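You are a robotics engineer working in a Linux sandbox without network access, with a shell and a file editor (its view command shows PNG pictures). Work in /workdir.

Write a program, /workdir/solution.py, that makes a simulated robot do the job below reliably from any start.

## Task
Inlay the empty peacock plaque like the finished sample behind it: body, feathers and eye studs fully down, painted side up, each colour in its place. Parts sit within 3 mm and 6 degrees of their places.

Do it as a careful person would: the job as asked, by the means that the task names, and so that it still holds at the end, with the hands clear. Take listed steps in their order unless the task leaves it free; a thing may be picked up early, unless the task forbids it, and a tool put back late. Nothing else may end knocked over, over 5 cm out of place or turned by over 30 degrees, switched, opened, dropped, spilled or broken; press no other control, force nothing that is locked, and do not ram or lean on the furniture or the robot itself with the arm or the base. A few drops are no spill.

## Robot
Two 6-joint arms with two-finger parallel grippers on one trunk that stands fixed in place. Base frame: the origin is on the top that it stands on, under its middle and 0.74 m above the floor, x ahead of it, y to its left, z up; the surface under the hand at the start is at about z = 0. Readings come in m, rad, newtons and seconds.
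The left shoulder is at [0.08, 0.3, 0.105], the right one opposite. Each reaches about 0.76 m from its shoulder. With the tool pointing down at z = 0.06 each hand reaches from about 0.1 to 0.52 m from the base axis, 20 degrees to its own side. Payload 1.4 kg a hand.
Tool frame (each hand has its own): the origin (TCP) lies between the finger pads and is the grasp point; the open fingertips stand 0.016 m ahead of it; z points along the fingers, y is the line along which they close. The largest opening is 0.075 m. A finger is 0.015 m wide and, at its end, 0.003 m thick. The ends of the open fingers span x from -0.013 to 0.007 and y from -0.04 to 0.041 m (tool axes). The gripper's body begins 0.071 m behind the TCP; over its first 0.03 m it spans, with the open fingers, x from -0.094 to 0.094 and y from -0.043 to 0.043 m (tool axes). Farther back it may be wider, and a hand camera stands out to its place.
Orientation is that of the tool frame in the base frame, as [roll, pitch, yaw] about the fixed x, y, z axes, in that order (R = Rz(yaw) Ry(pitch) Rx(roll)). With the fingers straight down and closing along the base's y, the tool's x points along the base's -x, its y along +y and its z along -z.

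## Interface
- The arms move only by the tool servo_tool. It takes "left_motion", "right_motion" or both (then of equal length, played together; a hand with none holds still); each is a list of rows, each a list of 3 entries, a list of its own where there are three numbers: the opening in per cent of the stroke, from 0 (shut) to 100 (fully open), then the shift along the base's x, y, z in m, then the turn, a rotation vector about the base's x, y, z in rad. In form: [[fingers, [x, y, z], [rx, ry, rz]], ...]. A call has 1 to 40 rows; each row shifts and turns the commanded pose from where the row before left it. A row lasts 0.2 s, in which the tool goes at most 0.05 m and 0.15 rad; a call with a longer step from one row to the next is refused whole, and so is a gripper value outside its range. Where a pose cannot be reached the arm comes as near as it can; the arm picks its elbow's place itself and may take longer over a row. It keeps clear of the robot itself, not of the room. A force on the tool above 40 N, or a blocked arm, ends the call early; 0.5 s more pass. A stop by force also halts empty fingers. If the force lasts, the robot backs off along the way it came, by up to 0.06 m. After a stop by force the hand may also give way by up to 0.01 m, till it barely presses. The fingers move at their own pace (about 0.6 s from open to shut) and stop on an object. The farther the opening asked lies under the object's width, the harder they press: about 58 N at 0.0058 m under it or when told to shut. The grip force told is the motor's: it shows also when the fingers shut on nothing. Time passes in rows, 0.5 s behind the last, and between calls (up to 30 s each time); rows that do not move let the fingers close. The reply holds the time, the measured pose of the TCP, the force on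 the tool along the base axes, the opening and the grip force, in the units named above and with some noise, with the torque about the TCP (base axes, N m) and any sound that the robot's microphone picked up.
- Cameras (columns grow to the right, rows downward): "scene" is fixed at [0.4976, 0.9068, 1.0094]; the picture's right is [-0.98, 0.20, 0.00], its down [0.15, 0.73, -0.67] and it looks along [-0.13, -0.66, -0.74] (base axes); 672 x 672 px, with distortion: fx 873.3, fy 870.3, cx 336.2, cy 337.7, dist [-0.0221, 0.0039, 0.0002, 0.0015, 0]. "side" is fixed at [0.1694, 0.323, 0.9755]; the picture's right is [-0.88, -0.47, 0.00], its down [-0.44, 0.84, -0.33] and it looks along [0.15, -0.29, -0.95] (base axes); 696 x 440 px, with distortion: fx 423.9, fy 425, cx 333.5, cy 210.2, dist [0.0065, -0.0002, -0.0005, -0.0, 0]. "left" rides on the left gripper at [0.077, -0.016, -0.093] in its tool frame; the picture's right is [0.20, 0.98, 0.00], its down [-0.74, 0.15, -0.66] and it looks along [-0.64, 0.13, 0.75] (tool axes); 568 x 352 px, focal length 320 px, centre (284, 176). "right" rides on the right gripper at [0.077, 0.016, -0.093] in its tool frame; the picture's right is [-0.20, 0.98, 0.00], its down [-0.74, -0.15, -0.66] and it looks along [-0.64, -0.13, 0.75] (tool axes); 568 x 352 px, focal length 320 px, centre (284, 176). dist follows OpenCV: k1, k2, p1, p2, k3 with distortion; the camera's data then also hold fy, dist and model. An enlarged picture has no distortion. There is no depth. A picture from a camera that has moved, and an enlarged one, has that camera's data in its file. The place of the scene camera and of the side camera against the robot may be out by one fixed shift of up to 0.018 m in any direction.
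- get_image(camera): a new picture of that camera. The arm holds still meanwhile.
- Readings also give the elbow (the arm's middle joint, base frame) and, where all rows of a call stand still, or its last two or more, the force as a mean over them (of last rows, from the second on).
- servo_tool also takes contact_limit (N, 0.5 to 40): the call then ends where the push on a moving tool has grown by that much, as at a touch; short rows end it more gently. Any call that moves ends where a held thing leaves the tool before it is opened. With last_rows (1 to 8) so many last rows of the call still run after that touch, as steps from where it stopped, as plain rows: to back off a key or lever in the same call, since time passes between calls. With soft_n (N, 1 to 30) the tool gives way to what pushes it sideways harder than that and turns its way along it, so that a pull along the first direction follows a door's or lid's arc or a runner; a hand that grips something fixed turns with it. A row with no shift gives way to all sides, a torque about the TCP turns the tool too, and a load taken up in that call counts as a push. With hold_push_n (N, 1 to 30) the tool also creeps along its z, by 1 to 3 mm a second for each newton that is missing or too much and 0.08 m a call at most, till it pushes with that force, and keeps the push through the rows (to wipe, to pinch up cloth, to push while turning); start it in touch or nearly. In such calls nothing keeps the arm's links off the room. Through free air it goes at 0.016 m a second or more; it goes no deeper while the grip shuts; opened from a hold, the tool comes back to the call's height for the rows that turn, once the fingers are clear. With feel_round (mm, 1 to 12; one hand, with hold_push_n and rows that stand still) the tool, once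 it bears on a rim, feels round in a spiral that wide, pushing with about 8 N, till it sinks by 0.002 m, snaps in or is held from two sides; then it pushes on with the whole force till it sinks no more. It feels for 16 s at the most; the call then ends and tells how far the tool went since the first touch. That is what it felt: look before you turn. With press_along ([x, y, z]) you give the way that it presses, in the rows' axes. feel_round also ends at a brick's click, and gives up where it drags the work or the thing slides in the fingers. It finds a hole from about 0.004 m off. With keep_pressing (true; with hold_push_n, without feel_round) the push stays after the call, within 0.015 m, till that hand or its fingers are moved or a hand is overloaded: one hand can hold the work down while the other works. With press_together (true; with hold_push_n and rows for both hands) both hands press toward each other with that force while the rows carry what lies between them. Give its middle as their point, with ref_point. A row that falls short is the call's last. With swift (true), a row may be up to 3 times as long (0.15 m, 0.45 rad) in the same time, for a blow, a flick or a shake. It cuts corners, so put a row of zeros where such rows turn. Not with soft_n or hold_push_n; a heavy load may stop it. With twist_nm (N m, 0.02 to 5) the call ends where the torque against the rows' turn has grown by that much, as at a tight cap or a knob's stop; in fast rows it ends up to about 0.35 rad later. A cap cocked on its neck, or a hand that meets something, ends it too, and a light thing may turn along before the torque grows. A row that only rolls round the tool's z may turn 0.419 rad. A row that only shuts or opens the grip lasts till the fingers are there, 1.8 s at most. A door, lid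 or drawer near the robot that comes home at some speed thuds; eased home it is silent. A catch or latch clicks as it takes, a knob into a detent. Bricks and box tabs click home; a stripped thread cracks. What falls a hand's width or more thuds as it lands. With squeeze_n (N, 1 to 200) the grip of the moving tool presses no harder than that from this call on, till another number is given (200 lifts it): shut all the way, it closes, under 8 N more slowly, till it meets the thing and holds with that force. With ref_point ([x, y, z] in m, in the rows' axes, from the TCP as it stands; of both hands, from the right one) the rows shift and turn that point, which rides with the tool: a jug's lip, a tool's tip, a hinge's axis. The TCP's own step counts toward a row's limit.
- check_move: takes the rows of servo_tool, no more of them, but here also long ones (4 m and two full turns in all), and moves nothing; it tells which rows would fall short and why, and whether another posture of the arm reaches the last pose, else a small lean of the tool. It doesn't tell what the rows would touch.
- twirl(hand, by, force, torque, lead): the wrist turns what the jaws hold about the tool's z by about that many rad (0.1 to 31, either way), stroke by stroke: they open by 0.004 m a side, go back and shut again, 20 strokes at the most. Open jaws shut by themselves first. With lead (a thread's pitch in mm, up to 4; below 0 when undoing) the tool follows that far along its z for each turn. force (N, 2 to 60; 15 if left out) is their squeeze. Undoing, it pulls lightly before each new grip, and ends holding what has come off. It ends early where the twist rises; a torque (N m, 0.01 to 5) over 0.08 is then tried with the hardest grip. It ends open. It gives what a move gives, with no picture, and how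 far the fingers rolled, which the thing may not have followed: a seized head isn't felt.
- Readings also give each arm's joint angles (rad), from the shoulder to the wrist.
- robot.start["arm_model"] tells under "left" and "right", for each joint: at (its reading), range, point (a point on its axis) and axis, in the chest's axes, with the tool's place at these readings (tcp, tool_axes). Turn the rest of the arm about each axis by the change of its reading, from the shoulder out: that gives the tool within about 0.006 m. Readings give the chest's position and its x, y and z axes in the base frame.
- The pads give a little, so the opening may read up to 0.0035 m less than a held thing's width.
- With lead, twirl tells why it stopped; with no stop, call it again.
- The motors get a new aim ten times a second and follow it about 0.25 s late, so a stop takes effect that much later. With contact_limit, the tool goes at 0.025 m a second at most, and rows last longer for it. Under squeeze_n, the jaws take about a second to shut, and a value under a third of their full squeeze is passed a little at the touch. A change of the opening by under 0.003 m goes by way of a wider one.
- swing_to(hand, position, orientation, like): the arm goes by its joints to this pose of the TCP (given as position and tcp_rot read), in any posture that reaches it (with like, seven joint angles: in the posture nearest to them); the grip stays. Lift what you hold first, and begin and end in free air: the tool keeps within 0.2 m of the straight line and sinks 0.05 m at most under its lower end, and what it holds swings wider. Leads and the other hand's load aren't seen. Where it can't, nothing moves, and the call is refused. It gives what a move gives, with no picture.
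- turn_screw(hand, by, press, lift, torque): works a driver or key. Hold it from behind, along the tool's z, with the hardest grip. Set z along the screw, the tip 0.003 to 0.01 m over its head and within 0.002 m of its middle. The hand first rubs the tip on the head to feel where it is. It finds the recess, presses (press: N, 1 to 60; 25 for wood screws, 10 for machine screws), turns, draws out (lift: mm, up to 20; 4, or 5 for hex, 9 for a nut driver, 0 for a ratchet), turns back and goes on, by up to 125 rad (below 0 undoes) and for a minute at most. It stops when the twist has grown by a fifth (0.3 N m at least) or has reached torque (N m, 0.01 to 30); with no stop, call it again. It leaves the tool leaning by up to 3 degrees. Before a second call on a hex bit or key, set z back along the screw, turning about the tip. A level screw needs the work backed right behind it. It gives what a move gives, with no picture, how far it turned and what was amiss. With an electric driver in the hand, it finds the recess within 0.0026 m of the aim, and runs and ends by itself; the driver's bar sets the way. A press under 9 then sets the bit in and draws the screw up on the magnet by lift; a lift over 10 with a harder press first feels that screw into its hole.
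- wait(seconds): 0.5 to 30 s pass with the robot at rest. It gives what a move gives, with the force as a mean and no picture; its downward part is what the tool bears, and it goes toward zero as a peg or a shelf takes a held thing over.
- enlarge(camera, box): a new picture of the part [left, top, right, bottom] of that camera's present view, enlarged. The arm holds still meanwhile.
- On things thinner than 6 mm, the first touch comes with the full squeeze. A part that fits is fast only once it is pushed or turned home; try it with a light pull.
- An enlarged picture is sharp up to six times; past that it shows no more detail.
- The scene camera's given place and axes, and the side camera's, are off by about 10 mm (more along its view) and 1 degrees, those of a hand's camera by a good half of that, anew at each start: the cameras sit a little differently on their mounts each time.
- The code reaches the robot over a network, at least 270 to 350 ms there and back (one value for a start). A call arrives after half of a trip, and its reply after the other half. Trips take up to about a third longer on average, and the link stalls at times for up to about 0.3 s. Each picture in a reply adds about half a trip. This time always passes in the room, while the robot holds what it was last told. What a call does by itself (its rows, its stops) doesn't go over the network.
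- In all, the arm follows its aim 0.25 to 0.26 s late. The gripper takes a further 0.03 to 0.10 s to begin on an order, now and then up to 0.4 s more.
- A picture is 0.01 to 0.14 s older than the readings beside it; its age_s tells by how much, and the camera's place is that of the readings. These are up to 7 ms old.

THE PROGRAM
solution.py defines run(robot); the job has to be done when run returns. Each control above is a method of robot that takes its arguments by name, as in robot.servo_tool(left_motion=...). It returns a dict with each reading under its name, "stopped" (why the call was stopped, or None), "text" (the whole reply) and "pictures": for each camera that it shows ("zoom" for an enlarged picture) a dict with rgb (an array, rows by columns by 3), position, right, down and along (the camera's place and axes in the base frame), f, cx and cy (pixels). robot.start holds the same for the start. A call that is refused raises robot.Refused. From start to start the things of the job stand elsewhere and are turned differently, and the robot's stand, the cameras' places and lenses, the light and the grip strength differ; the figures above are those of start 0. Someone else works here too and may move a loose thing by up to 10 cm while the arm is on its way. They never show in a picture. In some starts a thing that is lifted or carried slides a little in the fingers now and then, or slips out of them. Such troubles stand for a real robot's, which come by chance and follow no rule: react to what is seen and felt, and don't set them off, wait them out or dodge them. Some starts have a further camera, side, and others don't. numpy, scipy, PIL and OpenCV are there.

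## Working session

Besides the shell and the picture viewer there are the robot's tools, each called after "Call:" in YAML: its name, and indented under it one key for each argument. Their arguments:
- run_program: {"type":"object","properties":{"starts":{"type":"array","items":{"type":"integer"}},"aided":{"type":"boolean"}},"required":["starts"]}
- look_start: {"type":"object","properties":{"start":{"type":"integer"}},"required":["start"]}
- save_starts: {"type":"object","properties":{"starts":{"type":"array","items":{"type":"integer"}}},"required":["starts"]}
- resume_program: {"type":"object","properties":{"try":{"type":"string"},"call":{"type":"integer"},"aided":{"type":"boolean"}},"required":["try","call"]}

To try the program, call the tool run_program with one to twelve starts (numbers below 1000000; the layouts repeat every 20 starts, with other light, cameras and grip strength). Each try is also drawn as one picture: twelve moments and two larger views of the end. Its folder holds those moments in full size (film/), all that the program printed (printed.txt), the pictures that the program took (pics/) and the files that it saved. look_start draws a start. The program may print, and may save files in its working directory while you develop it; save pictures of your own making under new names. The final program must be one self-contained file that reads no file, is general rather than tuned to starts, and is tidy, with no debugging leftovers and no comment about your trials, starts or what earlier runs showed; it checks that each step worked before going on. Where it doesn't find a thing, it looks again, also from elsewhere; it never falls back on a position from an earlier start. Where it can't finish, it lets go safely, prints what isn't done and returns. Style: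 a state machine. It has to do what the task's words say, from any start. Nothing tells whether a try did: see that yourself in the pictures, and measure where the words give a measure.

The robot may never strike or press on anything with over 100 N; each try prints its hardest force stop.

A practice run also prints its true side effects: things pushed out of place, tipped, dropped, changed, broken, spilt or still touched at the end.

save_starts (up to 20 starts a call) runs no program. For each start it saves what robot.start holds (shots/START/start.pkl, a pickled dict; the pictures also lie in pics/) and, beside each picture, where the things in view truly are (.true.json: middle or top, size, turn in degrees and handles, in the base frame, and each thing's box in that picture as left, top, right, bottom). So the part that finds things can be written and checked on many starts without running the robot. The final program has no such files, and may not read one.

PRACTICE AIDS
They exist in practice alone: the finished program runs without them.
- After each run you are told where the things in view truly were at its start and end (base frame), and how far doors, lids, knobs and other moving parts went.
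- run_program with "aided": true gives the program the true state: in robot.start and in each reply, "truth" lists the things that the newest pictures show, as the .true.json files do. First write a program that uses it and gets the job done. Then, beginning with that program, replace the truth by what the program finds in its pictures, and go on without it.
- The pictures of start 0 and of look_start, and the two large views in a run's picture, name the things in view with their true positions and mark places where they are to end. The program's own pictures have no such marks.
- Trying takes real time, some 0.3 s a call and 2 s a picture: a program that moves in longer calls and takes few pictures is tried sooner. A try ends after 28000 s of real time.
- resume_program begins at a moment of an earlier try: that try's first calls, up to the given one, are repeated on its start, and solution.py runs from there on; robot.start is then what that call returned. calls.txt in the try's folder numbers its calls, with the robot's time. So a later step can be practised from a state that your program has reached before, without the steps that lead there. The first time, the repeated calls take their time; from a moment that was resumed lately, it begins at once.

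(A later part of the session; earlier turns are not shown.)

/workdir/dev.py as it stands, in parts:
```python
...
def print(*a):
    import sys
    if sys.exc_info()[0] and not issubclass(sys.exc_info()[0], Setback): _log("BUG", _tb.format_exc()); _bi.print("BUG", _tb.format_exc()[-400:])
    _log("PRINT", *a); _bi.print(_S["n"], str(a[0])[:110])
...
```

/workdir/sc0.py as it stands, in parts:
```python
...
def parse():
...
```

```bash
cd /workdir && cat src/g_planning.py
```

```text
# ------------------------------------------------------------------------------- planning

TRAVEL_MARGIN = 14 * MM
LOOK_HEIGHT = 0.055        # of the hand over its grip, when it looks at a part
CLEAR_HEIGHT = 0.02        # of the hand over its grip, at which the fingertips clear the part
SLANTS = {BODY: np.array([0, 35, -35]) * DEG, FEATHER: np.array([0, 17, -17]) * DEG, STUD: [0.0]}
GRIP_WIDTH = {BODY: 46 * MM, FEATHER: 42 * MM, STUD: 20 * MM}
TIP_HEIGHT = {BODY: 11 * MM, FEATHER: 11 * MM, STUD: 20 * MM}     # of the fingertips over a part's base
PICK_SPARE, RELEASE_SPARE = 7 * MM, 3 * MM                          # between an open finger and the part
TILTS = np.array([-50, -42, -35, -28, -22, -16, -8, 0, 10, 20]) * DEG
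SPINS = turn("z", np.arange(0, 360, 15) * DEG)


def joint_path(*postures):
    """Postures at short, even steps along straight lines in joint space."""
    legs = [np.linspace(a, b, 2 + int(np.abs(b - a).max() / 0.04))[1:] for a, b in zip(postures, postures[1:])]
    return np.concatenate([postures[:1]] + legs)


def is_clear(room, arm, path, margin, **options):
    """Whether a path keeps the margin; near its ends it need only be as clear as they are."""
    if (arm.slack(path) < min(0.01, arm.slack(path[0]))).any():
        return False
    gaps = room.clearance(arm, path, max(arm.gap, arm.opening), **options)
    tcp = arm.tool(path)[:, :3, 3]
    needed = [gaps[end] - 2 * MM + 0.25 * norm(tcp - tcp[end], axis=1) for end in (0, -1)]
    return bool((gaps >= np.minimum(margin, np.minimum(*needed))).all())


def route(room, arm, start, goal, **options):
    """A clear path between two postures, by way of raised ones if need be."""
    if not np.isfinite([start, goal]).all():
        raise Unreachable("a pose is out of reach")
    margin = TRAVEL_MARGIN if arm.calibrated else 2 * TRAVEL_MARGIN
    random = np.random.default_rng(0)
    paths = [joint_path(start, goal)]
    for lift in np.arange(1, 60) * 0.012:
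        raised = np.array([0, -0.6, -0.6, 0, 0, 0]) * lift
        stray = random.normal(0, 0.4 * lift, (2, 6))
        vias = np.array([start, goal]) + raised + stray, (start + goal)[None] / 2 + raised + stray[:1]
        paths += [joint_path(start, *np.clip(via, JOINT_LOW + 0.12, JOINT_HIGH - 0.12), goal) for via in vias]
    for path in paths:
        if is_clear(room, arm, path, margin, **options):
            return path
    raise Unreachable(f"the {arm.name} arm finds no clear way")


def carry_route(room, arm, part, in_hand, goal):
    """A clear path between raised postures that takes a held part to the pose, as low and level as can be."""
    load = apply(in_hand, part.shape.corners[::2])
    options = dict(but=[part], load=load)
    tools = arm.pose, goal @ inv(in_hand)
    for height in (0.046, 0.054, 0.066, 0.08, 0.1):
        ends = np.array([within_reach(arm, shift(0, 0, max(0, height - apply(tool, load)[:, 2].min())) @ tool)
                         for tool in tools])
        postures = arm.joints(ends)
        if (arm.slack(postures) < 0.01).any():
            continue
        free = joint_path(*postures)
        loose = arm.tool(free) @ in_hand
        steady = np.linspace(loose[0], loose[-1], len(loose))
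        level = upright(loose, steady[:, 2, :3]) @ loose
        level[:, :2, 3], level[:, 2, 3] = loose[:, :2, 3], steady[:, 2, 3]
        for path in (arm.joints(level @ inv(in_hand)), free):
            if (arm.slack(path) > 0.01).all() and room.clearance(arm, path, arm.gap, **options).min() > 11 * MM:
                return path
    return route(room, arm, *[arm.joints(within_reach(arm, shift(0, 0, 0.04) @ tool)) for tool in tools], **options)


def upright(pose, up=(0.0, 0.0, 1.0)):
    """The least rotation after which the pose's own direction `up` points upward."""
    now = unit((pose[..., :3, :3] @ np.asarray(up)[..., None])[..., 0])
    axis = np.cross(now, [0, 0, 1.0])
    vector = unit(axis) * np.arctan2(norm(axis, axis=-1), now[..., 2])[..., None]
    return pose_of(np.concatenate([0 * vector, vector], -1))


class Viewpoints:
    """A stock of postures from which an arm's camera can look at the table."""

    def __init__(self, arm):
        low, high = [-1.5, -0.9, -0.85, -1.3, -0.8, -1.9], [1.5, 0.9, 0.7, -0.15, 0.8, 1.9]
        postures = np.random.default_rng(1).uniform(low, high, (25000, 6))
        tools = arm.tool(postures)
        keep = (np.abs(tools[:, 2, 3] - 0.22) < 0.13) & (tools[:, 2, 2] < -0.45) & (tools[:, 0, 3] > 0.08)
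        self.arm, self.postures = arm, postures[keep]
        self.cameras = tools[keep] @ arm.told_mount
        self.free = np.zeros(PICTURE[::-1], np.float32)
        self.free[14:-14, 14:-14] = 1
        for rings in finger_rings(STROKE):
            local = apply(inv(arm.told_mount), rings[1:].reshape(-1, 3))
            hull = cv2.convexHull(np.int32(local[:, :2] / local[:, 2:] * FOCAL + PICTURE / 2))
            cv2.fillConvexPoly(self.free, hull, 0)
            cv2.polylines(self.free, [hull], True, 0, 30)

    def coverage(self, points, farthest=0.45, normal=(0, 0, 1.0)):
        """For each posture, which of the points it shows from near enough and not too flat."""
        local = apply(inv(self.cameras), points)
        pixels = local[..., :2] / np.maximum(local[..., 2:], 0.01) * FOCAL + PICTURE / 2
        distance = norm(local, axis=-1)
        height = (self.cameras[:, :3, 3] @ normal)[:, None] - points @ normal
        return (sample(self.free, pixels) > 0.5) & (distance < farthest) & (height > 0.55 * distance)

    def visit(self, room, merits, tried):
        """Go to the best clear posture unlike those tried; returns whether there was one."""
        arm = self.arm
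        merits = merits / max(merits.max(), 1e-9) * (1 - 0.04 * np.abs(self.postures - arm.posture).max(1))
        for posture in tried:
            merits = merits * ramp(np.abs(self.postures - posture).max(1), 0.15, 0.5)
        best = np.argsort(-merits)[:400]
        best = best[merits[best] > 0.01]
        margin = 1.4 * TRAVEL_MARGIN if arm.calibrated else 2.2 * TRAVEL_MARGIN
        clear = best[room.clearance(arm, self.postures[best], STROKE) > margin] if len(best) else best
        for posture in self.postures[clear[:6]]:
            tried.append(posture)
            try:
                travel(room, arm, posture, STROKE)
                return True
            except Setback:
                continue
        return False


def travel(room, arm, goal, opening):
    """Move an empty hand to a posture; the fingers open on the way, or where room is short, on arrival."""
    cramped = room.clearance(arm, arm.posture[None], opening)[0] < TRAVEL_MARGIN
    arm.opening = min(arm.gap, opening) if cramped else opening
    path = route(room, arm, arm.posture, goal)
    if tight(arm, path) and not arm.can_follow(path):
        raise Unreachable(f"the {arm.name} arm would meet the robot's body")
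    arm.follow(path[1:], 0.045)
    if abs(arm.gap - opening) > 2 * MM:
        arm.set_opening(opening)


def tight(arm, path):
    """Whether the hand comes so near the robot's body that the robot should be asked first."""
    return bool(((self_gap(arm, path, arm.opening) < 0.03) | (path[:, 2] > 0.62)).any())


def fingertips_at(hands, x, height):
    """Hand orientations made into poses with the fingers' lowest few millimetres over x, at that height."""
    zs = np.linspace(FINGER[-1, 0], FINGER[-2, 0], 12)
    edges = np.array([[np.interp(z, FINGER[:, 0], FINGER[:, side]), 0, z] for z in zs for side in (1, 2)])
    heights = apply(hands, edges)[..., 2]
    low = heights < heights.min(1, keepdims=True) + 7 * MM
    middles = apply(hands, ((edges * low[..., None]).sum(1) / low.sum(1)[:, None])[:, None])[:, 0]
    return shift(x - middles[:, 0], -middles[:, 1], height - heights.min(1)) @ hands


def grips(shape):
    """Tool poses in a part's frame, their tilts about the closing line, and their slants in plan."""
    slants, flips, tilts = grid(SLANTS[shape], [0.0] if shape is STUD else [0.0, math.pi], TILTS)
    hands = turn("z", slants + flips) @ turn("y", math.pi + tilts)
    return fingertips_at(hands, -2 * MM * (shape is FEATHER), TIP_HEIGHT[shape]), tilts, slants


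def within_reach(arm, pose):
    """The pose, with the fingers swung away from the arm's foot or toward it as far as it takes to be reached."""
    x, y = unit(pose[:2, 3] - arm.foot[:2])
    poses = pose_of(np.outer(sorted(np.arange(-30, 31) * DEG, key=abs), [0, 0, 0, y, -x, 0])) @ pose
    poses[:, :3, 3] = pose[:3, 3]
    return poses[(arm.slack(arm.joints(poses)) > 0.04).argmax()]


def off_foot(room, pose):
    """The level way from the nearer of the arms' feet to the pose."""
    return min((pose[:2, 3] - arm.foot[:2] for arm in room.arms), key=norm)


def looking_posture(room, arm, tool, opening):
    """A posture just behind the tool pose, and as much farther from a foot as the robot's body asks."""
    aside = np.outer(np.arange(6) * 0.01, unit(off_foot(room, tool)))
    postures = np.array([arm.joints(within_reach(arm, shift(*xy) @ tool @ shift(0, 0, -LOOK_HEIGHT))) for xy in aside])
    return postures[np.nan_to_num(np.minimum(self_gap(arm, postures, opening), 0.022), nan=-1).argmax()]


def tool_costs(room, arm, tools, opening, but):
    """What it costs to bring the hand down to each of the poses; infinite where it cannot be done."""
    postures = arm.joints(shift(0, 0, 4 * MM) @ tools)
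    slack = np.minimum(arm.slack(postures), arm.slack(arm.joints(shift(0, 0, CLEAR_HEIGHT) @ tools)))
    usable = slack > 0.05
    for refused in arm.refused:
        usable &= np.abs(np.nan_to_num(postures) - refused).max(-1) > 0.12
    costs = np.full(usable.shape, np.inf)
    if usable.any():
        postures = postures[usable]
        gaps = room.clearance(arm, postures, opening, but, with_partner=False)
        body_gaps = room.gap(placed(arm.tool(postures), hand_balls(arm, 0)[-15:]), but).min(-1)
        costs[usable] = np.where(gaps > 3.5 * MM, 0, np.inf) + (
            2 * ramp(gaps, 6 * MM, 3.5 * MM) + 2 * ramp(body_gaps, 18 * MM, 4 * MM)
            + ramp(slack[usable], 0.2, 0.05) + ramp(postures[:, 2], 0.55, 0.9) + 2 * ramp(postures[:, 2], -0.6, -1.05)
            + 2 * ramp(self_gap(arm, postures, opening), 14 * MM, 0) + 0.05 * np.abs(postures[:, 5]))
    return costs


def grip_costs(room, arm, part, poses, spare):
    """The cost of each grip on a part at each of the poses, with so much room beside each finger.

    A stud can be gripped from any side: the best side counts, and is returned too.
    """
    sides = SPINS if part.shape is STUD else SPINS[:1]
    tools = (poses[:, None] @ sides)[:, :, None] @ grips(part.shape)[0]
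    costs = tool_costs(room, arm, tools, GRIP_WIDTH[part.shape] + 2 * spare, [part])
    return costs.min(1), sides[costs.argmin(1)]


def staging_poses(room, part, headings):
    """Free places on the table where a part can be put down to be gripped anew, each at the headings."""
    x, y = grid(np.arange(0.12, 0.5, 0.015), np.arange(-0.4, 0.41, 0.015))
    spots = np.c_[x, y, np.full(len(x), 5 * MM), np.full(len(x), part.shape.radius - 0.015)]
    roomy = room.gap(spots, [part])
    feet = np.array([norm(spots[:, :2] - arm.foot[:2], axis=1) for arm in room.arms])
    rank = np.abs(feet.min(0) - 0.32) + 0.5 * feet.max(0) - 3 * roomy
    chosen = []
    for index in np.argsort(rank):
        if roomy[index] > 0.02 and len(chosen) < 12 and all(norm(spots[index, :2] - c) > 0.055 for c in chosen):
            chosen.append(spots[index, :2])
    poses = [shift(*spot) @ spin @ shift(*-part.shape.centre[:2]) for spot in chosen for spin in headings]
    return np.array(poses).reshape(-1, 4, 4)


def grounded(shape, pose):
    """The pose's attitude, with the shape's middle over the origin and its lowest point at z = 0."""
    return shift(*-apply(pose, shape.centre)[:2], -apply(pose, shape.corners)[:, 2].min()) @ pose


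@dataclass
class Transfer:
    """One carry: the arm, its grip in the part's frame, and the pose in which it leaves the part."""

    arm: Arm
    grip: np.ndarray
    goal: np.ndarray
    kind: str      # "seat", "stage", "tip" or "drag"
    cost: float


def plan_transfer(room, part, seat):
    """The first carry of the cheapest way to bring a part to the seat's pose, or without one to the table; or None."""
    hands, tilts, slants = grips(part.shape)
    awkward = (tilts / (30 * DEG)) ** 2 + 1.0 * (slants != 0)
    picks = [grip_costs(room, arm, part, part.pose[None], PICK_SPARE) for arm in room.arms]
    pick = np.array([costs[0] for costs, _ in picks]) + awkward
    place, onward, stop = np.full(pick.shape, np.inf), np.zeros(pick.shape), np.full(pick.shape, -1)
    if seat is not None:
        places = [grip_costs(room, arm, part, seat[None], RELEASE_SPARE) for arm in room.arms]
        onward = place = np.array([costs[0] for costs, _ in places]) + 3 * awkward + 50 * ramp(-tilts, 26 * DEG, 60 * DEG)
    headings = SPINS[:1] if part.shape is STUD else SPINS[::2]
    stages = staging_poses(room, part, headings) if 4 < (pick + place).min() and pick.min() < np.inf else []
    if seat is None and not len(stages):
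        return None
    if len(stages):
        stops = [grip_costs(room, arm, part, stages, PICK_SPARE) for arm in room.arms]
        there = np.array([costs for costs, _ in stops])
        for _ in range(2):
            through = there + 3 + (there + awkward + onward[:, None]).min((0, 2))[:, None]
            onward, stop = np.minimum(place, through.min(1)), np.where(place <= through.min(1), -1, through.argmin(1))
    total = pick + onward
    side, grip = np.unravel_index(total.argmin(), total.shape)
    if not np.isfinite(total[side, grip]):
        return None
    index = stop[side, grip]
    stance = picks[side][1][0, grip]
    goal = seat @ places[side][1][0, grip] if index < 0 else stages[index] @ stops[side][1][index, grip]
    return Transfer(room.arms[side], stance @ hands[grip], goal @ inv(stance), "seat" if index < 0 else "stage",
                    total[side, grip])


def cheapest(options):
    return min((option for option in options if np.isfinite(option.cost)), key=lambda o: o.cost, default=None)


def plan_landing(room, arm, part, in_hand, stages, kind, drawbacks=0):
    """The carry that leaves a part, held in this way, in the handiest of the poses."""
    costs = tool_costs(room, arm, stages @ inv(in_hand), GRIP_WIDTH[part.shape] + 2 * RELEASE_SPARE, [part])
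    costs += 3 * norm(stages[:, :2, 3] - part.pose[:2, 3], axis=1) + drawbacks
    if not len(costs):
        return Transfer(arm, inv(in_hand), part.pose, kind, np.inf)
    return Transfer(arm, inv(in_hand), stages[costs.argmin()], kind, costs.min())


def plan_set_down(room, arm, part, in_hand):
    """A carry that leaves a held part on a free place of the table, level or else as it is held; or None."""
    spots = staging_poses(room, part, SPINS[::2])
    as_held = shift(*part.shape.centre[:2]) @ grounded(part.shape, arm.pose @ in_hand)
    return (cheapest([plan_landing(room, arm, part, in_hand, spots, "stage")])
            or cheapest([plan_landing(room, arm, part, in_hand, spots @ as_held, "tip")]))


def plan_tip(room, part):
    """A carry that turns a fallen stud toward upright, far enough for it to tip the rest of the way; or None.

    Where the hand cannot lean toward the stud's top for that, it first lays the stud down facing the arm.
    """
    axis = part.pose[:3, 2]
    lying = abs(axis[2]) < 0.9
    frames = shift(*part.middle[:2]) @ (turn("z", [math.atan2(axis[1], axis[0])]) if lying else SPINS[::2])
    ways = [(swing, 180 * (tilt < 0), tilt) for swing in (80, 74, 68) for tilt in (22, 27, 32, -40, -46)]
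    ways += [(0, flip, tilt) for flip in (0, 180) for tilt in (15, 0, -20, -35) if lying]
    spots = staging_poses(room, part, SPINS[::2])
    options = []
    for frame, (swing, flip, tilt), arm in product(frames, np.array(ways) * DEG, room.arms):
        hand = turn("z", [flip]) @ turn("y", math.pi + tilt)
        tool = frame @ fingertips_at(hand, 2 * MM * lying, part.middle[2] - 4.5 * MM)
        pick = tool_costs(room, arm, tool, GRIP_WIDTH[STUD] + 2 * PICK_SPARE, [part])[0]
        if np.isfinite(pick):
            stages = spots @ grounded(STUD, turn("y", -min(swing, lean(part.pose))) @ inv(frame) @ part.pose)
            averted = 1 - (unit(arm.foot[:2] - stages[:, :2, 3]) * stages[:, :2, 2]).sum(1)
            option = plan_landing(room, arm, part, inv(tool[0]) @ part.pose, stages, "tip", 0 if swing else 20 * averted)
            options.append(replace(option, cost=option.cost + pick + 10 * (90 * DEG - swing)))
    return cheapest(options)


def plan_drag(room, part):
    """A way to pull a feather that cannot be gripped to a better place by its hole, or None."""
    spins, rolls, tilts = grid(np.arange(0, 360, 15) * DEG, np.arange(-20, 21, 10) * DEG, np.arange(-45, 16, 10) * DEG)
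    hooks = fingertips_at(turn("z", spins) @ turn("x", rolls) @ turn("y", math.pi + tilts), 0, FEATHER.height - 6 * MM)
    awkward = (tilts / (22 * DEG)) ** 2 + (rolls / (20 * DEG)) ** 2
    options = []
    for arm in room.arms:
        hooking = tool_costs(room, arm, part.pose @ hooks, 0, [part]) + awkward
        hooking += 2 * ramp(self_gap(arm, np.nan_to_num(arm.joints(part.pose @ hooks)), 0), 18 * MM, 6 * MM)
        best = np.argsort(hooking)[:30]
        for pull in 0.06 * SPINS[:, :3, 0] if np.isfinite(hooking.min()) else []:
            sweep = shift(*np.outer(pull, [0.5, 1])) @ part.pose
            corners = placed(sweep, np.c_[FEATHER.corners, np.zeros(len(FEATHER.corners))])
            roomy = room.gap(corners + [0, 0, 4 * MM, 0], [part]).min()
            costs = hooking[best] + tool_costs(room, arm, sweep[:, None] @ hooks[best], 0, [part]).max(0)
            costs += 100 * abs(norm(off_foot(room, sweep[-1])) - 0.3) + 4 * ramp(roomy, 0.02, 0)
            options += [Transfer(arm, hooks[best[costs.argmin()]], sweep[-1], "drag", costs.min())] * bool(roomy > 0)
    return cheapest(options)


def plan_step(room, part, seat):
    """The next thing to do to bring a part to the seat's pose, or without one to the table; or None."""
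    transfer = plan_transfer(room, part, seat)
    cramped = transfer is None or self_gap(transfer.arm, transfer.arm.joints(part.pose @ transfer.grip),
                                           GRIP_WIDTH[part.shape] + 2 * PICK_SPARE) < 12 * MM
    if cramped and part.shape is FEATHER and not part.askew:
        return plan_drag(room, part) or transfer
    if transfer is None and part.shape is STUD and lean(part.pose) > 45 * DEG:
        return plan_tip(room, part)
    return transfer
```

```bash
cd /workdir && sed -n 1,345p src/h_job.py
```

```text
# ------------------------------------------------------------------------------- the job

class State(Enum):
    FIND_PLAQUE = auto()
    CALIBRATE = auto()
    READ_SAMPLE = auto()
    SURVEY = auto()
    CHOOSE = auto()
    EXAMINE = auto()
    APPROACH = auto()
    DRAG = auto()
    UNHOOK = auto()
    GRIP = auto()
    CARRY = auto()
    SET_DOWN = auto()
    ALIGN = auto()
    INSERT = auto()
    RELEASE = auto()
    CHECK = auto()
    SEARCH = auto()
    RECOVER = auto()
    ABANDON = auto()
    INSPECT = auto()
    FINISH = auto()


@dataclass(eq=False)
class Seat:
    """A place in the plaque, the paint that belongs there, and for a stud the feather's seat."""

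    name: str
    paint: str
    place: np.ndarray
    host: "Seat" = None
    part: Part = None

    @property
    def depth(self):
        return FEATHER.height if self.host else POCKET_DEPTH


IN_HAND_SPREAD = np.array([2.5 * MM, 0.6 * MM, 2.5 * MM, 1.5 * DEG, 4 * DEG, 3 * DEG])     # in the tool's axes
SLIDING = np.array([2, 1, 2, 1, 2, 1])     # widens that in the ways in which a part can slide between the fingers
LANDMARK_SPREAD = np.array([3 * MM, 3 * MM, 2 * MM, 0.6 * DEG, 0.6 * DEG, 1.5 * DEG])
HOVER = 6 * MM             # of a part over its seat's rim, when it is lined up
OVERTRAVEL = 5 * MM        # of the command beyond the place where a part bears: a few newtons
HOLE_FILL, HOLE_SPREAD = 7 * MM, 24 * MM     # openings that fit into a feather's hole, and that do not
MOST_SETBACKS, MOST_CHOICES = 40, 100


def wiggle(rows, radius):
    """Offsets along a widening and closing spiral with a slight twist, which let a part slide off a rim."""
    steps = np.arange(1, rows + 1)
    cos, sin, twist = np.cos(0.7 * steps), np.sin(0.7 * steps), np.sin(1.1 * steps) / 0.14
    size = radius * np.interp(steps / rows, [0, 0.75, 1], [0.4, 1, 0])
    return size[:, None] * np.c_[cos, sin, np.zeros((rows, 3)), twist]


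class Job:
    """The state machine. Each state is a method that returns the next state."""

    def __init__(self, robot):
        self.arms = [Arm(robot, "left", 1), Arm(robot, "right", -1)]
        self.arms[0].partner, self.arms[1].partner = self.arms[::-1]
        self.viewpoints = {arm: Viewpoints(arm) for arm in self.arms}
        self.visited = {arm: [] for arm in self.arms}
        self.room = Room(self.arms)
        self.plaque = shift(0.32, 0.08, PLAQUE_TOP)
        self.seats = []
        self.part = self.seat = self.transfer = None     # the step in hand
        self.in_hand = None                              # the held part's pose in the tool frame
        self.target = None                               # the seat's pose in the latest picture
        self.setbacks = self.choices = self.surveys = self.inspections = 0
        self.mishaps = 0                                 # setbacks since the part was gripped
        self.hooked = False                              # the fingers are in a feather's hole
        self.plaque_in_doubt = False

    def run(self):
        state = State.FIND_PLAQUE
        while state:
            state = self.step(state)

    def step(self, state):
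        try:
            return getattr(self, state.name.lower())()
        except (Setback, ValueError, IndexError, cv2.error) as setback:     # the latter from a fit that breaks down
            print(f"{state.name.lower()}: {setback}")
            self.setbacks += 1
            if isinstance(setback, Unreachable) and state in (State.APPROACH, State.DRAG, State.GRIP, State.CARRY):
                place = self.transfer.goal if state is State.CARRY else self.part.pose
                self.transfer.arm.refused.append(self.transfer.arm.joints(place @ self.transfer.grip))
            if state is State.FINISH:
                return None
            if self.seats and self.setbacks <= MOST_SETBACKS:
                return State.RECOVER
            if not self.seats and self.setbacks < 3:
                return State.FIND_PLAQUE
            return State.FINISH if self.in_hand is None else State.ABANDON

    # Helpers shared by the states.

    def park(self, arm):
        if np.abs(arm.posture - arm.parked).max() > 0.15:
            travel(self.room, arm, arm.parked, arm.opening)

    def use(self, arm):
        self.park(arm.partner)
        self.arm = arm

    def look_from(self, arm, merits, tried):
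        """A view from the best of the arm's viewpoints not yet tried, or None."""
        self.use(arm)
        return arm.look() if self.viewpoints[arm].visit(self.room, merits, tried) else None

    def looks_at(self, points, most, farthest):
        """New views from either arm that between them show the points, until all have been shown."""
        cover = {arm: self.viewpoints[arm].coverage(points, farthest) for arm in self.arms}
        unseen = np.ones(len(points), bool)
        for _ in range(most):
            merits = {arm: cover[arm][:, unseen].sum(1) * (1 if arm is self.arm else 0.6) for arm in cover}
            arm = max(merits, key=lambda arm: merits[arm].max(), default=None)
            if arm is None or merits[arm].max() <= 0.015 * len(points):
                return
            view = self.look_from(arm, merits[arm], self.visited[arm])
            if view is None:
                del cover[arm]
                continue
            unseen &= ~(view.sees(points) & (norm(points - view.eye, axis=1) < farthest + 0.03))
            yield view

    def screens(self, but=()):
        """Everything known that can hide a part."""
        face = self.plaque @ shift(0, 0, -POCKET_DEPTH)
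        return [self.room.jig[0], (PLAQUE_FACE, face)] + self.room.sample + self.room.things(but)

    def observe(self, view, strays=()):
        """Bring the loose parts and the table's map up to date; look on the jig too for the stray paints."""
        room = self.room
        for part in [part for part in room.parts if part.seat is None]:
            if is_gone(view, part, self.screens([part])):
                room.parts.remove(part)
        for paint in SHAPE_OF:
            for found in detect_parts(view, paint, self.screens()):
                self.enter(found)
        for paint in strays:
            known = [part.pose for part in room.parts if part.paint == paint]
            for found in detect_strays(view, paint, self.screens(), known, room.jig[0][1]):
                self.enter(found)
        room.clutter.take(view, self.screens())

    def enter(self, found):
        """Add a sighted part to those known, or improve what is known of it."""
        twins = [part for part in self.room.parts
                 if (part.shape is found.shape or not (part.seat or part.askew or found.askew))
                 and norm(part.middle - found.middle) < (0.03 if part.paint == found.paint else 0.018)]
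        if not twins:
            self.room.parts.append(found)
        elif not any(twin.seat for twin in twins):
            twin = self.part if self.part in twins else twins[0]
            self.room.parts = [part for part in self.room.parts if part is twin or part not in twins]
            alike = found.pose[:3, 2] @ twin.pose[:3, 2]
            if not found.oriented and abs(alike) > 0.7:
                found.pose, found.oriented = found.pose @ END_FOR_END if alike < 0 else found.pose, twin.oriented
            if not twin.askew and found.quality > 0.7 * twin.quality or found.oriented > twin.oriented:
                twin.paint, twin.pose, twin.quality, twin.oriented = found.paint, found.pose, found.quality, found.oriented

    def missing(self):
        """Paints of which fewer parts are known than the plaque needs."""
        return Counter(seat.paint for seat in self.seats) - Counter(part.paint for part in self.room.parts)

    def seat_pose(self, seat):
        return seat.host.part.pose if seat.host else self.plaque @ seat.place

    def vacate(self, seat):
        """Count the part in a seat as loose again, and with a feather its stud."""
        for other in self.seats:
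            if other.part and seat in (other, other.host):
                other.part.askew, other.part.seat, other.part = True, None, None

    def sight_seat(self, view, seat, others):
        """The seat's pose as this view shows it: from the feather's edges, or those of the plaque and its inlay."""
        inlay = [(part.shape, part.paint, part.pose, self.screens([part, self.part]) + others)
                 for part in self.room.parts if part.seat and (seat.host is None or part is seat.host.part)]
        if seat.host:
            (shape, paint, pose, others), place = inlay.pop(), shift()
        else:
            shape, paint, pose, place = PLAQUE, "cream", self.plaque, seat.place
            others = self.room.things([self.part]) + others
        for reach in (10, 24):
            fit = fit_pose([view], shape, paint, pose, LANDMARK_SPREAD * reach / 10, others, reach, inlay)
            if fit.good:
                return fit.pose @ place
        self.plaque_in_doubt = True
        raise Setback(f"the seat of {seat.name} is not recognised")

    def sight_loose(self, view):
        """Measure the part where it lies, about to be gripped; returns whether it is seen there."""
        part = self.part
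        spread = resting_spread(part.shape, part.pose, 4 * MM, 5 * DEG, part.askew)
        fit = fit_pose([view], part.shape, part.paint, part.pose, spread, self.screens([part]), 10)
        if fit.good:
            part.pose = with_eye_on_top(view, part.paint, fit.pose)[0]
        return fit.good

    def sight_held(self, view):
        """Measure how the part sits in the fingers, where it may have slid; returns its pose."""
        part = self.part
        spread, wide = [IN_HAND_SPREAD, SLIDING * IN_HAND_SPREAD] @ np.abs(np.kron(np.eye(2), self.in_hand[:3, :3]))
        if part.shape is STUD:
            spread[5] = wide[5] = 0.01 * DEG
        fit = fit_pose([view], part.shape, part.paint, view.tool @ self.in_hand, spread, (), 10)
        if not fit.good or fit.support < 0.7:
            slides = [shift(0, 0, z) @ turn("y", pitch) for z, pitch in zip(*grid([0, 6 * MM], np.arange(-2, 3) * 0.25))]
            fits = [fit_pose([view], part.shape, part.paint, view.tool @ slide @ self.in_hand, wide, (), 20)
                    for slide in slides]
            fit = max([fit] + fits, key=lambda fit: fit.good * fit.support * fit.count)
        if not fit.good:
            raise Setback("the part in the hand is not recognised")
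        part.pose = with_eye_on_top(view, part.paint, fit.pose)[0]
        self.in_hand = inv(view.tool) @ part.pose
        return part.pose

    def closeup(self, pose):
        """A picture; for a stud at the pose, one enlarged on it and on the feather around it."""
        corners = np.array(grid([-0.028, 0.028], [-0.028, 0.028], [-8 * MM, STUD.height])).T
        return self.arm.look(apply(pose, corners) if self.part.shape is STUD else None)

    def rise(self, height):
        """Lift the hand by that much: straight up as far as the arm and the robot's body allow."""
        arm = self.arm
        line = arm.joints(shift(0, 0, np.linspace(0, height, 12)) @ arm.pose)
        straight = np.logical_and.accumulate(arm.slack(line) > min(0.02, arm.slack(line[0]) - 0.005))
        goal = within_reach(arm, shift(0, 0, height) @ arm.pose)
        try:
            if straight.sum() > 1:
                arm.move_to(arm.tool(line[straight][-1]), pace=0.012)
            if not straight.all():
                arm.move_to(goal)
        except Unreachable:
            arm.move_to(within_reach(arm, shift(*height * unit(off_foot(self.room, goal))) @ goal), pace=0.03)

    def holding(self):
        return self.in_hand is not None and self.arm.gap > GRIP_WIDTH[self.part.shape] / 3

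    # Getting to know the table.

    def find_plaque(self):
        ahead = np.array(grid(np.arange(0.22, 0.47, 0.04), np.arange(-0.12, 0.3, 0.04), [PLAQUE_TOP])).T
        for arm in self.arms:
            self.park(arm)
        for arm in self.arms:
            merits, tried = self.viewpoints[arm].coverage(ahead, 0.5).sum(1), []
            for _ in range(4):
                view = self.look_from(arm, merits, tried)
                fit = view and find_plaque(view, self.plaque, 0.16)
                if fit and is_plaque(fit):
                    self.plaque = shift(*fit.pose[:2, 3], PLAQUE_TOP) @ turn("z", heading(fit.pose))
                    self.room.set_plaque(self.plaque)
                    return State.CALIBRATE
        raise Setback("the empty plaque is not found")

    def calibrate(self):
        sightings = []
        for arm in (self.arm, self.arm.partner):
            sightings += self.sight_plaque(arm)
        plaque, misses = calibrate(self.arms, sightings, {}, self.plaque)
        sightings = [sighting for sighting, miss in zip(sightings, misses) if miss < 12]
        views = {arm: [view for view, _ in sightings if view.arm is arm] for arm in self.arms}
        if min(map(len, views.values())) < 4:
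            raise Setback("the views of the plaque disagree")
        fingers = {arm: fit_fingers(views[arm]) for arm in self.arms}
        self.plaque, _ = calibrate(self.arms, sightings, {a: fit for a, fit in fingers.items() if fit.good}, plaque)
        self.room.set_plaque(self.plaque)
        for arm in self.arms:
            tints = np.vstack([view.tints(view.paint("cream")) for view in views[arm]] + [CREAM / arm.white])
            arm.white, arm.calibrated = CREAM / np.median(tints, 0), True
        return State.READ_SAMPLE

    def sight_plaque(self, arm):
        """Fits of the plaque from postures that differ as much as they can."""
        stock = self.viewpoints[arm]
        shown = stock.coverage(apply(self.plaque, PLAQUE.points[::20]), 0.42).mean(1)
        merits, sightings, tried = ramp(shown, 0.3 * shown.max(), 0.7 * shown.max()), [], []
        while len(sightings) < 6 and len(tried) < 14:
            novelty = np.min([norm((stock.postures - other) * [1.5, 1.5, 1.5, 1.5, 1.5, 1], axis=1)
                              for other in tried or [arm.parked]], 0)
            view = self.look_from(arm, merits * novelty, tried)
            if view is None:
                break
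            fit = find_plaque(view, self.plaque, 0.05)
            if is_plaque(fit):
                sightings.append((view, view.relative(fit)))
        return sightings

    def read_sample(self):
        pose = self.plaque @ shift(0.28, 0.04) @ SAMPLE_STANCE
        votes = np.zeros((2, len(FEATHER_SEATS), 3))
        unread = np.ones(len(FEATHER_SEATS), bool)
        tried = {arm: [] for arm in self.arms}
        for arm in [self.arm] * 3 + [self.arm.partner] * 4 + [self.arm] * 3:
            eyes = (pose @ FEATHER_SEATS @ shift(0, 0, STUD.height))[unread, :3, 3]
            points = np.vstack([apply(pose, PLAQUE_LOOPS[0]), np.repeat(eyes, 3, 0)])
            view = self.look_from(arm, self.viewpoints[arm].coverage(points, 0.5, pose[:3, 2]).sum(1), tried[arm])
            fit = view and find_sample(view, self.plaque)
            if not fit or not fit.good or fit.count < 150:
                continue
            pose = fit.pose
            self.room.set_sample(pose)
            votes += read_sample(view, pose)
            ranked = np.sort(votes)
            unread = (ranked[..., 2] < 0.5 + 3 * ranked[..., 1]).any(0)
            if not unread.any():
                break
        else:
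            raise Setback("the sample's colours cannot be read")
        feathers = [Seat(f"feather {i + 1}", FEATHER_PAINTS[choice], FEATHER_SEATS[i])
                    for i, choice in enumerate(votes[0].argmax(1))]
        studs = [Seat(f"stud {i + 1}", STUD_PAINTS[choice], FEATHER_SEATS[i], feathers[i])
                 for i, choice in enumerate(votes[1].argmax(1))]
        self.seats = [Seat("the body", "blue", BODY_SEAT)] + feathers + studs
        return State.SURVEY

    def survey(self):
        wider = 0.04 * min(self.surveys, 2)
        points = np.array(grid(np.arange(0.11 - wider, 0.65, 0.03), np.arange(-0.42 - wider, 0.5 + wider, 0.03), [0.01])).T
        fixed = self.room.jig + self.room.sample + self.room.robot
        points = points[np.all([shape.distance(apply(inv(pose), points)) > 5 * MM for shape, pose in fixed], 0)]
        self.surveys += 1
        for view in self.looks_at(points, 14, 0.42 - wider):
            self.observe(view, self.missing() if self.surveys > 2 else ())
            if self.surveys > 1 and not self.missing():
                break
        return State.SURVEY if self.missing() and self.surveys < 2 else State.CHOOSE

    # Bringing one part to its seat.

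    def choose(self):
        """Clear loose parts off the plaque; then take the body, the feathers and the studs, in the handiest order."""
        self.choices += 1
        if self.choices > MOST_CHOICES:
            return State.FINISH
        loose = [part for part in self.room.parts if part.seat is None]
```

```bash
cd /workdir && sed -n 346,700p src/h_job.py
```

```text
        strays = sorted((part for part in loose if part.askew), key=lambda part: part.shape is not STUD)
        seats = [seat for seat in self.seats if seat.part is None and (seat.host is None or seat.host.part)]
        seats.sort(key=lambda seat: ((BODY, FEATHER, STUD).index(SHAPE_OF[seat.paint]), seat is not self.seat,
                                     -self.arm.side * seat.place[1, 3]))
        steps = [(None, None, [part]) for part in strays]
        for seat in seats:
            pose = self.seat_pose(seat)
            in_the_way = {part for part in strays if norm(part.middle - pose[:3, 3]) < 0.1}
            steps.append((seat, pose, [part for part in loose if part.paint == seat.paint and in_the_way <= {part}]))
        for seat, pose, parts in steps:
            options = [(transfer.cost + part.setbacks, part, transfer) for part in parts
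                       if part.setbacks < 8 and (transfer := plan_step(self.room, part, pose))]
            if options:
                _, self.part, self.transfer = min(options, key=lambda option: option[0])
                self.seat = seat
                return State.EXAMINE if self.transfer.kind == "tip" and not self.part.oriented else State.APPROACH
        self.part = next((part for _, _, parts in steps for part in parts if part.setbacks < 8), None)
        if self.part:
            raise Setback(f"no way is found to take the {self.part.paint} part")
        return State.SURVEY if self.missing() and self.surveys < 6 else State.INSPECT

    def examine(self):
        """Look at the ends of a fallen stud until the dot tells which is its top."""
        arm, part, tried = self.transfer.arm, self.part, []
        stock = self.viewpoints[arm]
        facing = sum(stock.coverage(part.middle[None], 0.35, sense * part.pose[:3, 2])[:, 0] for sense in (1, -1))
        merits = facing * stock.coverage(part.middle[None])[:, 0] / norm(stock.cameras[:, :3, 3] - part.middle, axis=1)
        while not part.oriented and len(tried) < 4 and (view := self.look_from(arm, merits, tried)):
            self.observe(view)
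        part.oriented = True
        return State.CHOOSE

    def approach(self):
        """Look at the part from just behind the grip."""
        arm, part = self.transfer.arm, self.part
        self.use(arm)
        planned = part.pose
        opening = 0 if self.transfer.kind == "drag" else GRIP_WIDTH[part.shape] + 2 * PICK_SPARE
        travel(self.room, arm, looking_posture(self.room, arm, planned @ self.transfer.grip, opening), opening)
        view, part.quality = arm.look(), 0
        self.observe(view)
        if part not in self.room.parts or not self.sight_loose(view):
            print(f"the {part.paint} part is not where it was")
            return State.SEARCH
        if part.shape is STUD:
            part.pose = part.pose @ turn("z", heading(inv(part.pose) @ planned))
        if norm(apply(part.pose, part.shape.corners) - apply(planned, part.shape.corners), axis=1).max() > 0.012:
            part.setbacks += 0.25
            return State.CHOOSE
        pose = part.pose @ self.transfer.grip
        path = np.vstack([arm.line_to(shift(0, 0, CLEAR_HEIGHT) @ pose), arm.joints(pose)])
        if (arm.slack(path) < 0).any() or tight(arm, path) and not arm.can_follow(path):
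            arm.refused.append(arm.joints(planned @ self.transfer.grip))
            return State.CHOOSE
        return State.DRAG if self.transfer.kind == "drag" else State.GRIP

    def reach_down(self):
        arm, pose = self.arm, self.part.pose @ self.transfer.grip
        arm.move_to(shift(0, 0, CLEAR_HEIGHT) @ pose, 1.5 * MM)
        arm.follow(arm.line_to(pose), 6 * MM)
        if arm.pose[2, 3] - pose[2, 3] > 7.5 * MM:
            raise Unreachable("the hand met something")
        arm.servo(arm.detour(0.7 * SHAKE))

    def drag(self):
        """Put the fingertips into a feather's hole, and pull it to where it can be gripped."""
        arm, part = self.arm, self.part
        pull = shift(*(self.transfer.goal - part.pose)[:2, 3])
        part.setbacks += 1
        self.reach_down()
        arm.set_opening(HOLE_FILL)
        self.hooked = True
        arm.follow(arm.line_to(pull @ arm.pose), 8 * MM)
        part.pose, part.quality = pull @ part.pose, 0
        return State.UNHOOK

    def unhook(self):
        """Draw the fingers out of the feather's hole; they open freely only once it is off them."""
        arm = self.arm
        down = arm.pose
        for _ in range(4):
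            arm.servo(arm.bearing(down, -2 * MM))
            arm.set_opening(0)
            arm.follow(arm.line_to(down @ shift(0, 0, -CLEAR_HEIGHT)), 4 * MM, arm.detour(SHAKE))
            arm.set_opening(HOLE_SPREAD)
            if arm.gap > HOLE_SPREAD - 5 * MM:
                self.hooked, arm.opening = False, 0
                self.rise(LOOK_HEIGHT)
                return State.SEARCH
        raise Setback("the feather sticks on the fingers")

    def grip(self):
        """Bring the fingers round the part, correct their place by a close look, and close them."""
        arm, part = self.arm, self.part
        self.reach_down()
        planned = part.pose
        if self.sight_loose(self.closeup(planned)) and part.pose[:3, 2] @ planned[:3, 2] < 0:
            raise Setback("the stud is the other way up")
        pose = part.pose @ self.transfer.grip
        for share in (1, 0.7, 0.7):
            if norm(arm.pose[:3, 3] - pose[:3, 3]) > 2 * MM:
                arm.follow(arm.line_to(between(arm.pose, pose, share)), 6 * MM, arm.detour(0.7 * SHAKE))
        arm.set_opening(0)
        if abs(arm.gap - GRIP_WIDTH[part.shape] + 2 * MM) > 6 * MM:
            raise Setback("the fingers did not close on the part")
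        self.in_hand, self.mishaps = inv(arm.pose) @ part.pose, 0
        self.in_hand[1, 3] = inv(self.transfer.grip)[1, 3]
        arm.move_to(shift(0, 0, CLEAR_HEIGHT) @ arm.pose, pace=0.008)
        return State.CARRY

    def carry(self):
        arm, transfer = self.arm, self.transfer
        hover = shift(0, 0, HOVER + 3 * MM + (self.seat.depth if transfer.kind == "seat" else 0)) @ transfer.goal
        path = carry_route(self.room, arm, self.part, self.in_hand, hover)
        arm.move_to(arm.tool(path[0]))
        arm.follow(path[1:], 0.025)
        arm.move_to(hover @ inv(self.in_hand), 2.5 * MM, 0.01)
        return State.ALIGN if transfer.kind == "seat" else State.SET_DOWN

    def set_down(self):
        arm, part, transfer = self.arm, self.part, self.transfer
        if transfer.kind == "stage" and not self.mishaps:
            self.sight_held(self.closeup(arm.pose @ self.in_hand))
        down = transfer.goal @ inv(self.in_hand)
        arm.move_to(shift(0, 0, HOVER) @ down, 2 * MM, 0.01)
        arm.servo(arm.bearing(down, OVERTRAVEL + 2 * MM) + arm.still(1))
        self.let_go()
        part.pose, part.askew = transfer.goal, False
        if self.plaque_in_doubt:
            return State.INSPECT
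        return State.CHOOSE if transfer.kind == "stage" else State.SEARCH

    def let_go(self):
        """Ease the pressure, open the fingers a little and lift them clear."""
        arm, part = self.arm, self.part
        part.pose, part.quality = arm.pose @ self.in_hand, 0
        arm.servo(arm.bearing(arm.pose, 1 * MM))
        arm.set_opening(arm.gap + 2 * (RELEASE_SPARE + 1 * MM))
        self.in_hand = None
        self.rise(LOOK_HEIGHT)

    def align(self):
        """Steer the part over its seat by what one picture shows of both."""
        arm, part, seat = self.arm, self.part, self.seat
        for _ in range(4):
            view = self.closeup(arm.pose @ self.in_hand)
            held = self.sight_held(view)
            self.target = self.sight_seat(view, seat, [(part.shape, held)])
            if seat.host and (lean(self.target) > 3 * DEG or self.target[2, 3] > PLAQUE_TOP - 2.5 * MM):
                seat.host.part.pose = self.target
                self.vacate(seat.host)
                raise Setback(f"{seat.host.name} is not down in its seat")
            if part.shape is STUD:
                self.target = self.target @ turn("z", heading(inv(self.target) @ held))
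            misses = apply(inv(self.target) @ held, part.shape.corners) - part.shape.corners - [0, 0, seat.depth + HOVER]
            if norm(misses[:, :2], axis=1).max() < 0.8 * MM and np.abs(misses[:, 2]).max() < 2.5 * MM:
                break
            hover = shift(0, 0, seat.depth + HOVER) @ self.target @ inv(self.in_hand)
            if lean(held) > 60 * DEG or self.room.clearance(arm, arm.joints(hover)[None], arm.gap, [part])[0] < 1 * MM:
                raise Setback("the part is held too far askew")
            arm.move_to(hover, 0.7 * MM, 5 * MM)
            if norm(misses, axis=1).max() < 4 * MM:
                break
        return State.INSERT

    def insert(self):
        """Lower the part into its seat, wiggle it off the rim if need be, and press it home."""
        arm, depth = self.arm, self.seat.depth
        home = self.target @ inv(self.in_hand)
        fingertips = apply(inv(self.in_hand), np.reshape(finger_rings(arm.gap), (-1, 3)))[:, 2].min()
        proud = max(0, depth - fingertips)     # where the fingertips bear first, the part drops this much on release
        arm.follow(arm.line_to(shift(0, 0, depth) @ home), 2 * MM)
        arm.follow(arm.line_to(shift(0, 0, depth + 1 * MM) @ home), 1.5 * MM, arm.lift(-7 * MM, 1.5 * MM) + arm.still(1))
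        radii = [8 * MM, 6 * MM]
        for _ in range(4):
            height = arm.pose[2, 3] - home[2, 3]
            if height < depth - 3.5 * MM:
                arm.servo(arm.bearing(shift(0, 0, -height) @ arm.pose, OVERTRAVEL) + arm.detour(wiggle(14, 3.5 * MM)))
                if arm.pose[2, 3] - home[2, 3] < proud + 2.5 * MM + depth / 8:
                    return State.RELEASE
            elif radii:
                arm.servo(arm.bearing(shift(0, 0, height) @ home, OVERTRAVEL) + arm.detour(wiggle(34, radii.pop())))
        arm.servo(arm.bearing(arm.pose, 0))
        arm.move_to(shift(0, 0, depth + HOVER) @ home, 2 * MM, 5 * MM)
        self.part.setbacks += 0.25
        self.mishaps += 0.25
        if self.mishaps >= 1:
            raise Setback(f"the part does not go into the seat of {self.seat.name}")
        return State.ALIGN

    def release(self):
        self.let_go()
        return State.CHECK

    def check(self):
        """Make sure that the part lies fully down in its seat; else it counts as loose again."""
        part, seat = self.part, self.seat
        view = self.closeup(self.seat_pose(seat))
        target = self.sight_seat(view, seat, [(part.shape, part.pose)])
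        if part.shape is STUD:
            target = target @ turn("z", heading(inv(target) @ part.pose))
        found = fit_in_seat(view, part, target, seat.depth, self.screens([part]))
        if found is None:
            print(f"the {part.paint} part is not seen in the seat of {seat.name}")
            return State.SEARCH
        fit, down = found
        part.pose, eye = with_eye_on_top(view, part.paint, fit.pose)
        if down and eye is not False:
            error = inv(target) @ fit.pose
            part.pose = self.seat_pose(seat) @ shift(*error[:2, 3]) @ turn("z", heading(error))
            part.seat, seat.part = seat, part
        else:
            print(f"the {part.paint} part is not down in the seat of {seat.name}")
            part.askew = True
            part.setbacks += 1
        return State.CHOOSE

    # When something goes wrong.

    def search(self):
        """Look around the place where the part was last known to be."""
        part = self.part
        if part in self.room.parts:
            self.room.parts.remove(part)
        points = at_height(np.vstack([circle(radius, 12) for radius in (0.02, 0.06, 0.1, 0.13)]), 0.01)
        for view in self.looks_at(points + [*part.middle[:2], 0], 5, 0.38):
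            self.observe(view, [part.paint])
            if part.paint not in self.missing():
                for found in self.room.parts:
                    if found.paint == part.paint and norm(found.middle - part.middle) < 0.02:
                        found.setbacks = part.setbacks + 0.5
                return State.CHOOSE
        return State.SURVEY

    def recover(self):
        """After a setback: put a held part on the table, or free the hand and look for the part."""
        arm, part = self.arm, self.part
        if part is not None:
            part.setbacks += 1
        arm.servo(arm.still(6))
        if self.hooked:
            return State.UNHOOK
        if self.holding():
            self.mishaps += 1
            if self.mishaps > 3:
                return State.ABANDON
            self.transfer = plan_set_down(self.room, arm, part, self.in_hand)
            self.rise(CLEAR_HEIGHT)
            return State.CARRY if self.transfer else State.ABANDON
        if self.in_hand is not None:
            part.pose, self.in_hand = arm.pose @ self.in_hand, None
        if arm.opening < arm.gap - 2 * MM:
            arm.set_opening(arm.gap + 8 * MM)
        if arm.pose[2, 3] < 0.1:
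            self.rise(LOOK_HEIGHT)
        if self.plaque_in_doubt:
            return State.INSPECT
        return State.CHOOSE if part is None or part.seat else State.SEARCH

    def abandon(self):
        """Lower a part that cannot be taken anywhere until it bears on something, and let it go."""
        arm = self.arm
        try:
            for _ in range(25):
                height = arm.pose[2, 3]
                arm.servo(arm.lift(-OVERTRAVEL))
                if height - arm.pose[2, 3] < 1 * MM:
                    break
        except Setback as setback:
            print(setback)
        self.part.pose, self.in_hand = arm.pose @ self.in_hand, None
        arm.set_opening(arm.gap + 8 * MM)
        self.rise(LOOK_HEIGHT)
        return State.SEARCH if self.setbacks <= MOST_SETBACKS else State.FINISH

    # The end.

    def inspect(self):
        """Look the whole plaque over; go on if it has moved or a part has left its seat."""
        self.inspections += 1
        self.part = None
        filled = [seat for seat in self.seats if seat.part]
        doubted, self.plaque_in_doubt = self.plaque_in_doubt, False
        confirmed = set()
        for _ in range(4):
            points = [self.plaque @ seat.place for seat in self.seats if seat not in confirmed]
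            points = np.vstack([apply(pose, at_height(circle(0.04, 6), 0.02)) for pose in points])
            for view in self.looks_at(points, 2, 0.3):
                if self.resight_plaque(view):
                    confirmed |= {seat for seat in filled if self.shows_seated(view, seat)}
            if confirmed.issuperset(filled):
                break
        faulty = [seat for seat in filled if seat not in confirmed]
        for seat in faulty:
            print(f"the {seat.paint} part is no longer seen in the seat of {seat.name}")
            self.vacate(seat)
        return State.CHOOSE if (doubted or faulty) and self.inspections < 5 else State.FINISH

    def resight_plaque(self, view):
        """Find the plaque in a view, and follow it with its inlay if it has moved; returns whether it is seen."""
        inlay = [part for part in self.room.parts if part.seat]
        fit = fit_pose([view], PLAQUE, "cream", self.plaque, LANDMARK_SPREAD, self.room.things(), 14)
        if not fit.good:
            pose = find_plaque(view, self.plaque, 0.12).pose
            moved = [(part.shape, pose @ inv(self.plaque) @ part.pose) for part in inlay]
            fit = fit_pose([view], PLAQUE, "cream", pose, LANDMARK_SPREAD, moved, 10)
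        if not fit.good or fit.count < 100:
            return False
        if norm(apply(fit.pose, PLAQUE_LOOPS[0]) - apply(self.plaque, PLAQUE_LOOPS[0]), axis=1).max() > 8 * MM:
            move = shift(*fit.pose[:2, 3], PLAQUE_TOP) @ turn("z", heading(fit.pose)) @ inv(self.plaque)
            for part in inlay:
                part.pose = move @ part.pose
            self.plaque = move @ self.plaque
            self.room.set_plaque(self.plaque)
        view.place(self.plaque @ inv(fit.pose) @ view.pose)
        return True

    def shows_seated(self, view, seat):
        part = seat.part
        if not view.sees(part.middle[None])[0]:
            return False
        found = fit_in_seat(view, part, part.pose, seat.depth, self.screens([part]))
        return found is not None and found[1]

    def finish(self):
        for seat in self.seats:
            if seat.part is None:
                print(f"not done: the {seat.paint} part for {seat.name}")
        if not self.seats:
            print("not done: nothing is inlaid")
        for arm in self.arms:
            self.park(arm)
        return None


def run(robot):
    Job(robot).run()
```

```bash
cd /workdir && cat > unused.py <<'E'
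import ast,re,collections
src=open('solution.py').read()
t=ast.parse(src)
loads=collections.Counter(); stores={}
for n in ast.walk(t):
    if isinstance(n,ast.Name):
        if isinstance(n.ctx,ast.Load): loads[n.id]+=1
        else: stores.setdefault(n.id,n.lineno)
    elif isinstance(n,ast.Attribute):
        if isinstance(n.ctx,ast.Load): loads[n.attr]+=1
        else: stores.setdefault(n.attr,n.lineno)
    elif isinstance(n,(ast.FunctionDef,ast.ClassDef)): stores.setdefault(n.name,n.lineno)
    elif isinstance(n,ast.alias): stores.setdefault(n.asname or n.name,0)
    elif isinstance(n,ast.arg): stores.setdefault(n.arg,n.lineno)
print('never loaded:',[(k,v) for k,v in stores.items() if not loads[k]])
for f in ast.walk(t):
    if isinstance(f,ast.FunctionDef):
        l={n.id for n in ast.walk(f) if isinstance(n,ast.Name) and isinstance(n.ctx,ast.Load)}
        s={n.id for n in ast.walk(f) if isinstance(n,ast.Name) and isinstance(n.ctx,ast.Store)}|{a.arg for a in f.args.args}
        u=s-l-{'_','self'}
        if u: print(f.name,u)
print('long lines',[(i+1,len(l)) for i,l in enumerate(src.splitlines()) if len(l)>120])
print(re.findall(r'open\(|pickle|truth|imwrite|start \d+|trial|debug',src))
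E
python3 unused.py; tail -5 solution.py
```

```text
never loaded: [('PLAQUE_MIDDLE', 232), ('survey', 1851), ('choose', 1865), ('examine', 1892), ('approach', 1903), ('drag', 1935), ('unhook', 1947), ('carry', 1981), ('set_down', 1990), ('align', 2012), ('insert', 2036), ('release', 2061), ('check', 2065), ('search', 2090), ('recover', 2105), ('abandon', 2130), ('inspect', 2148), ('finish', 2195), ('_', 557)]
hides {'eye', 'margin'}
long lines [(681, 122), (841, 122), (862, 130), (1429, 122), (1491, 121), (1693, 123), (1741, 121), (1853, 123), (2025, 121), (2043, 121)]
['truth']
        return None


def run(robot):
    Job(robot).run()
```

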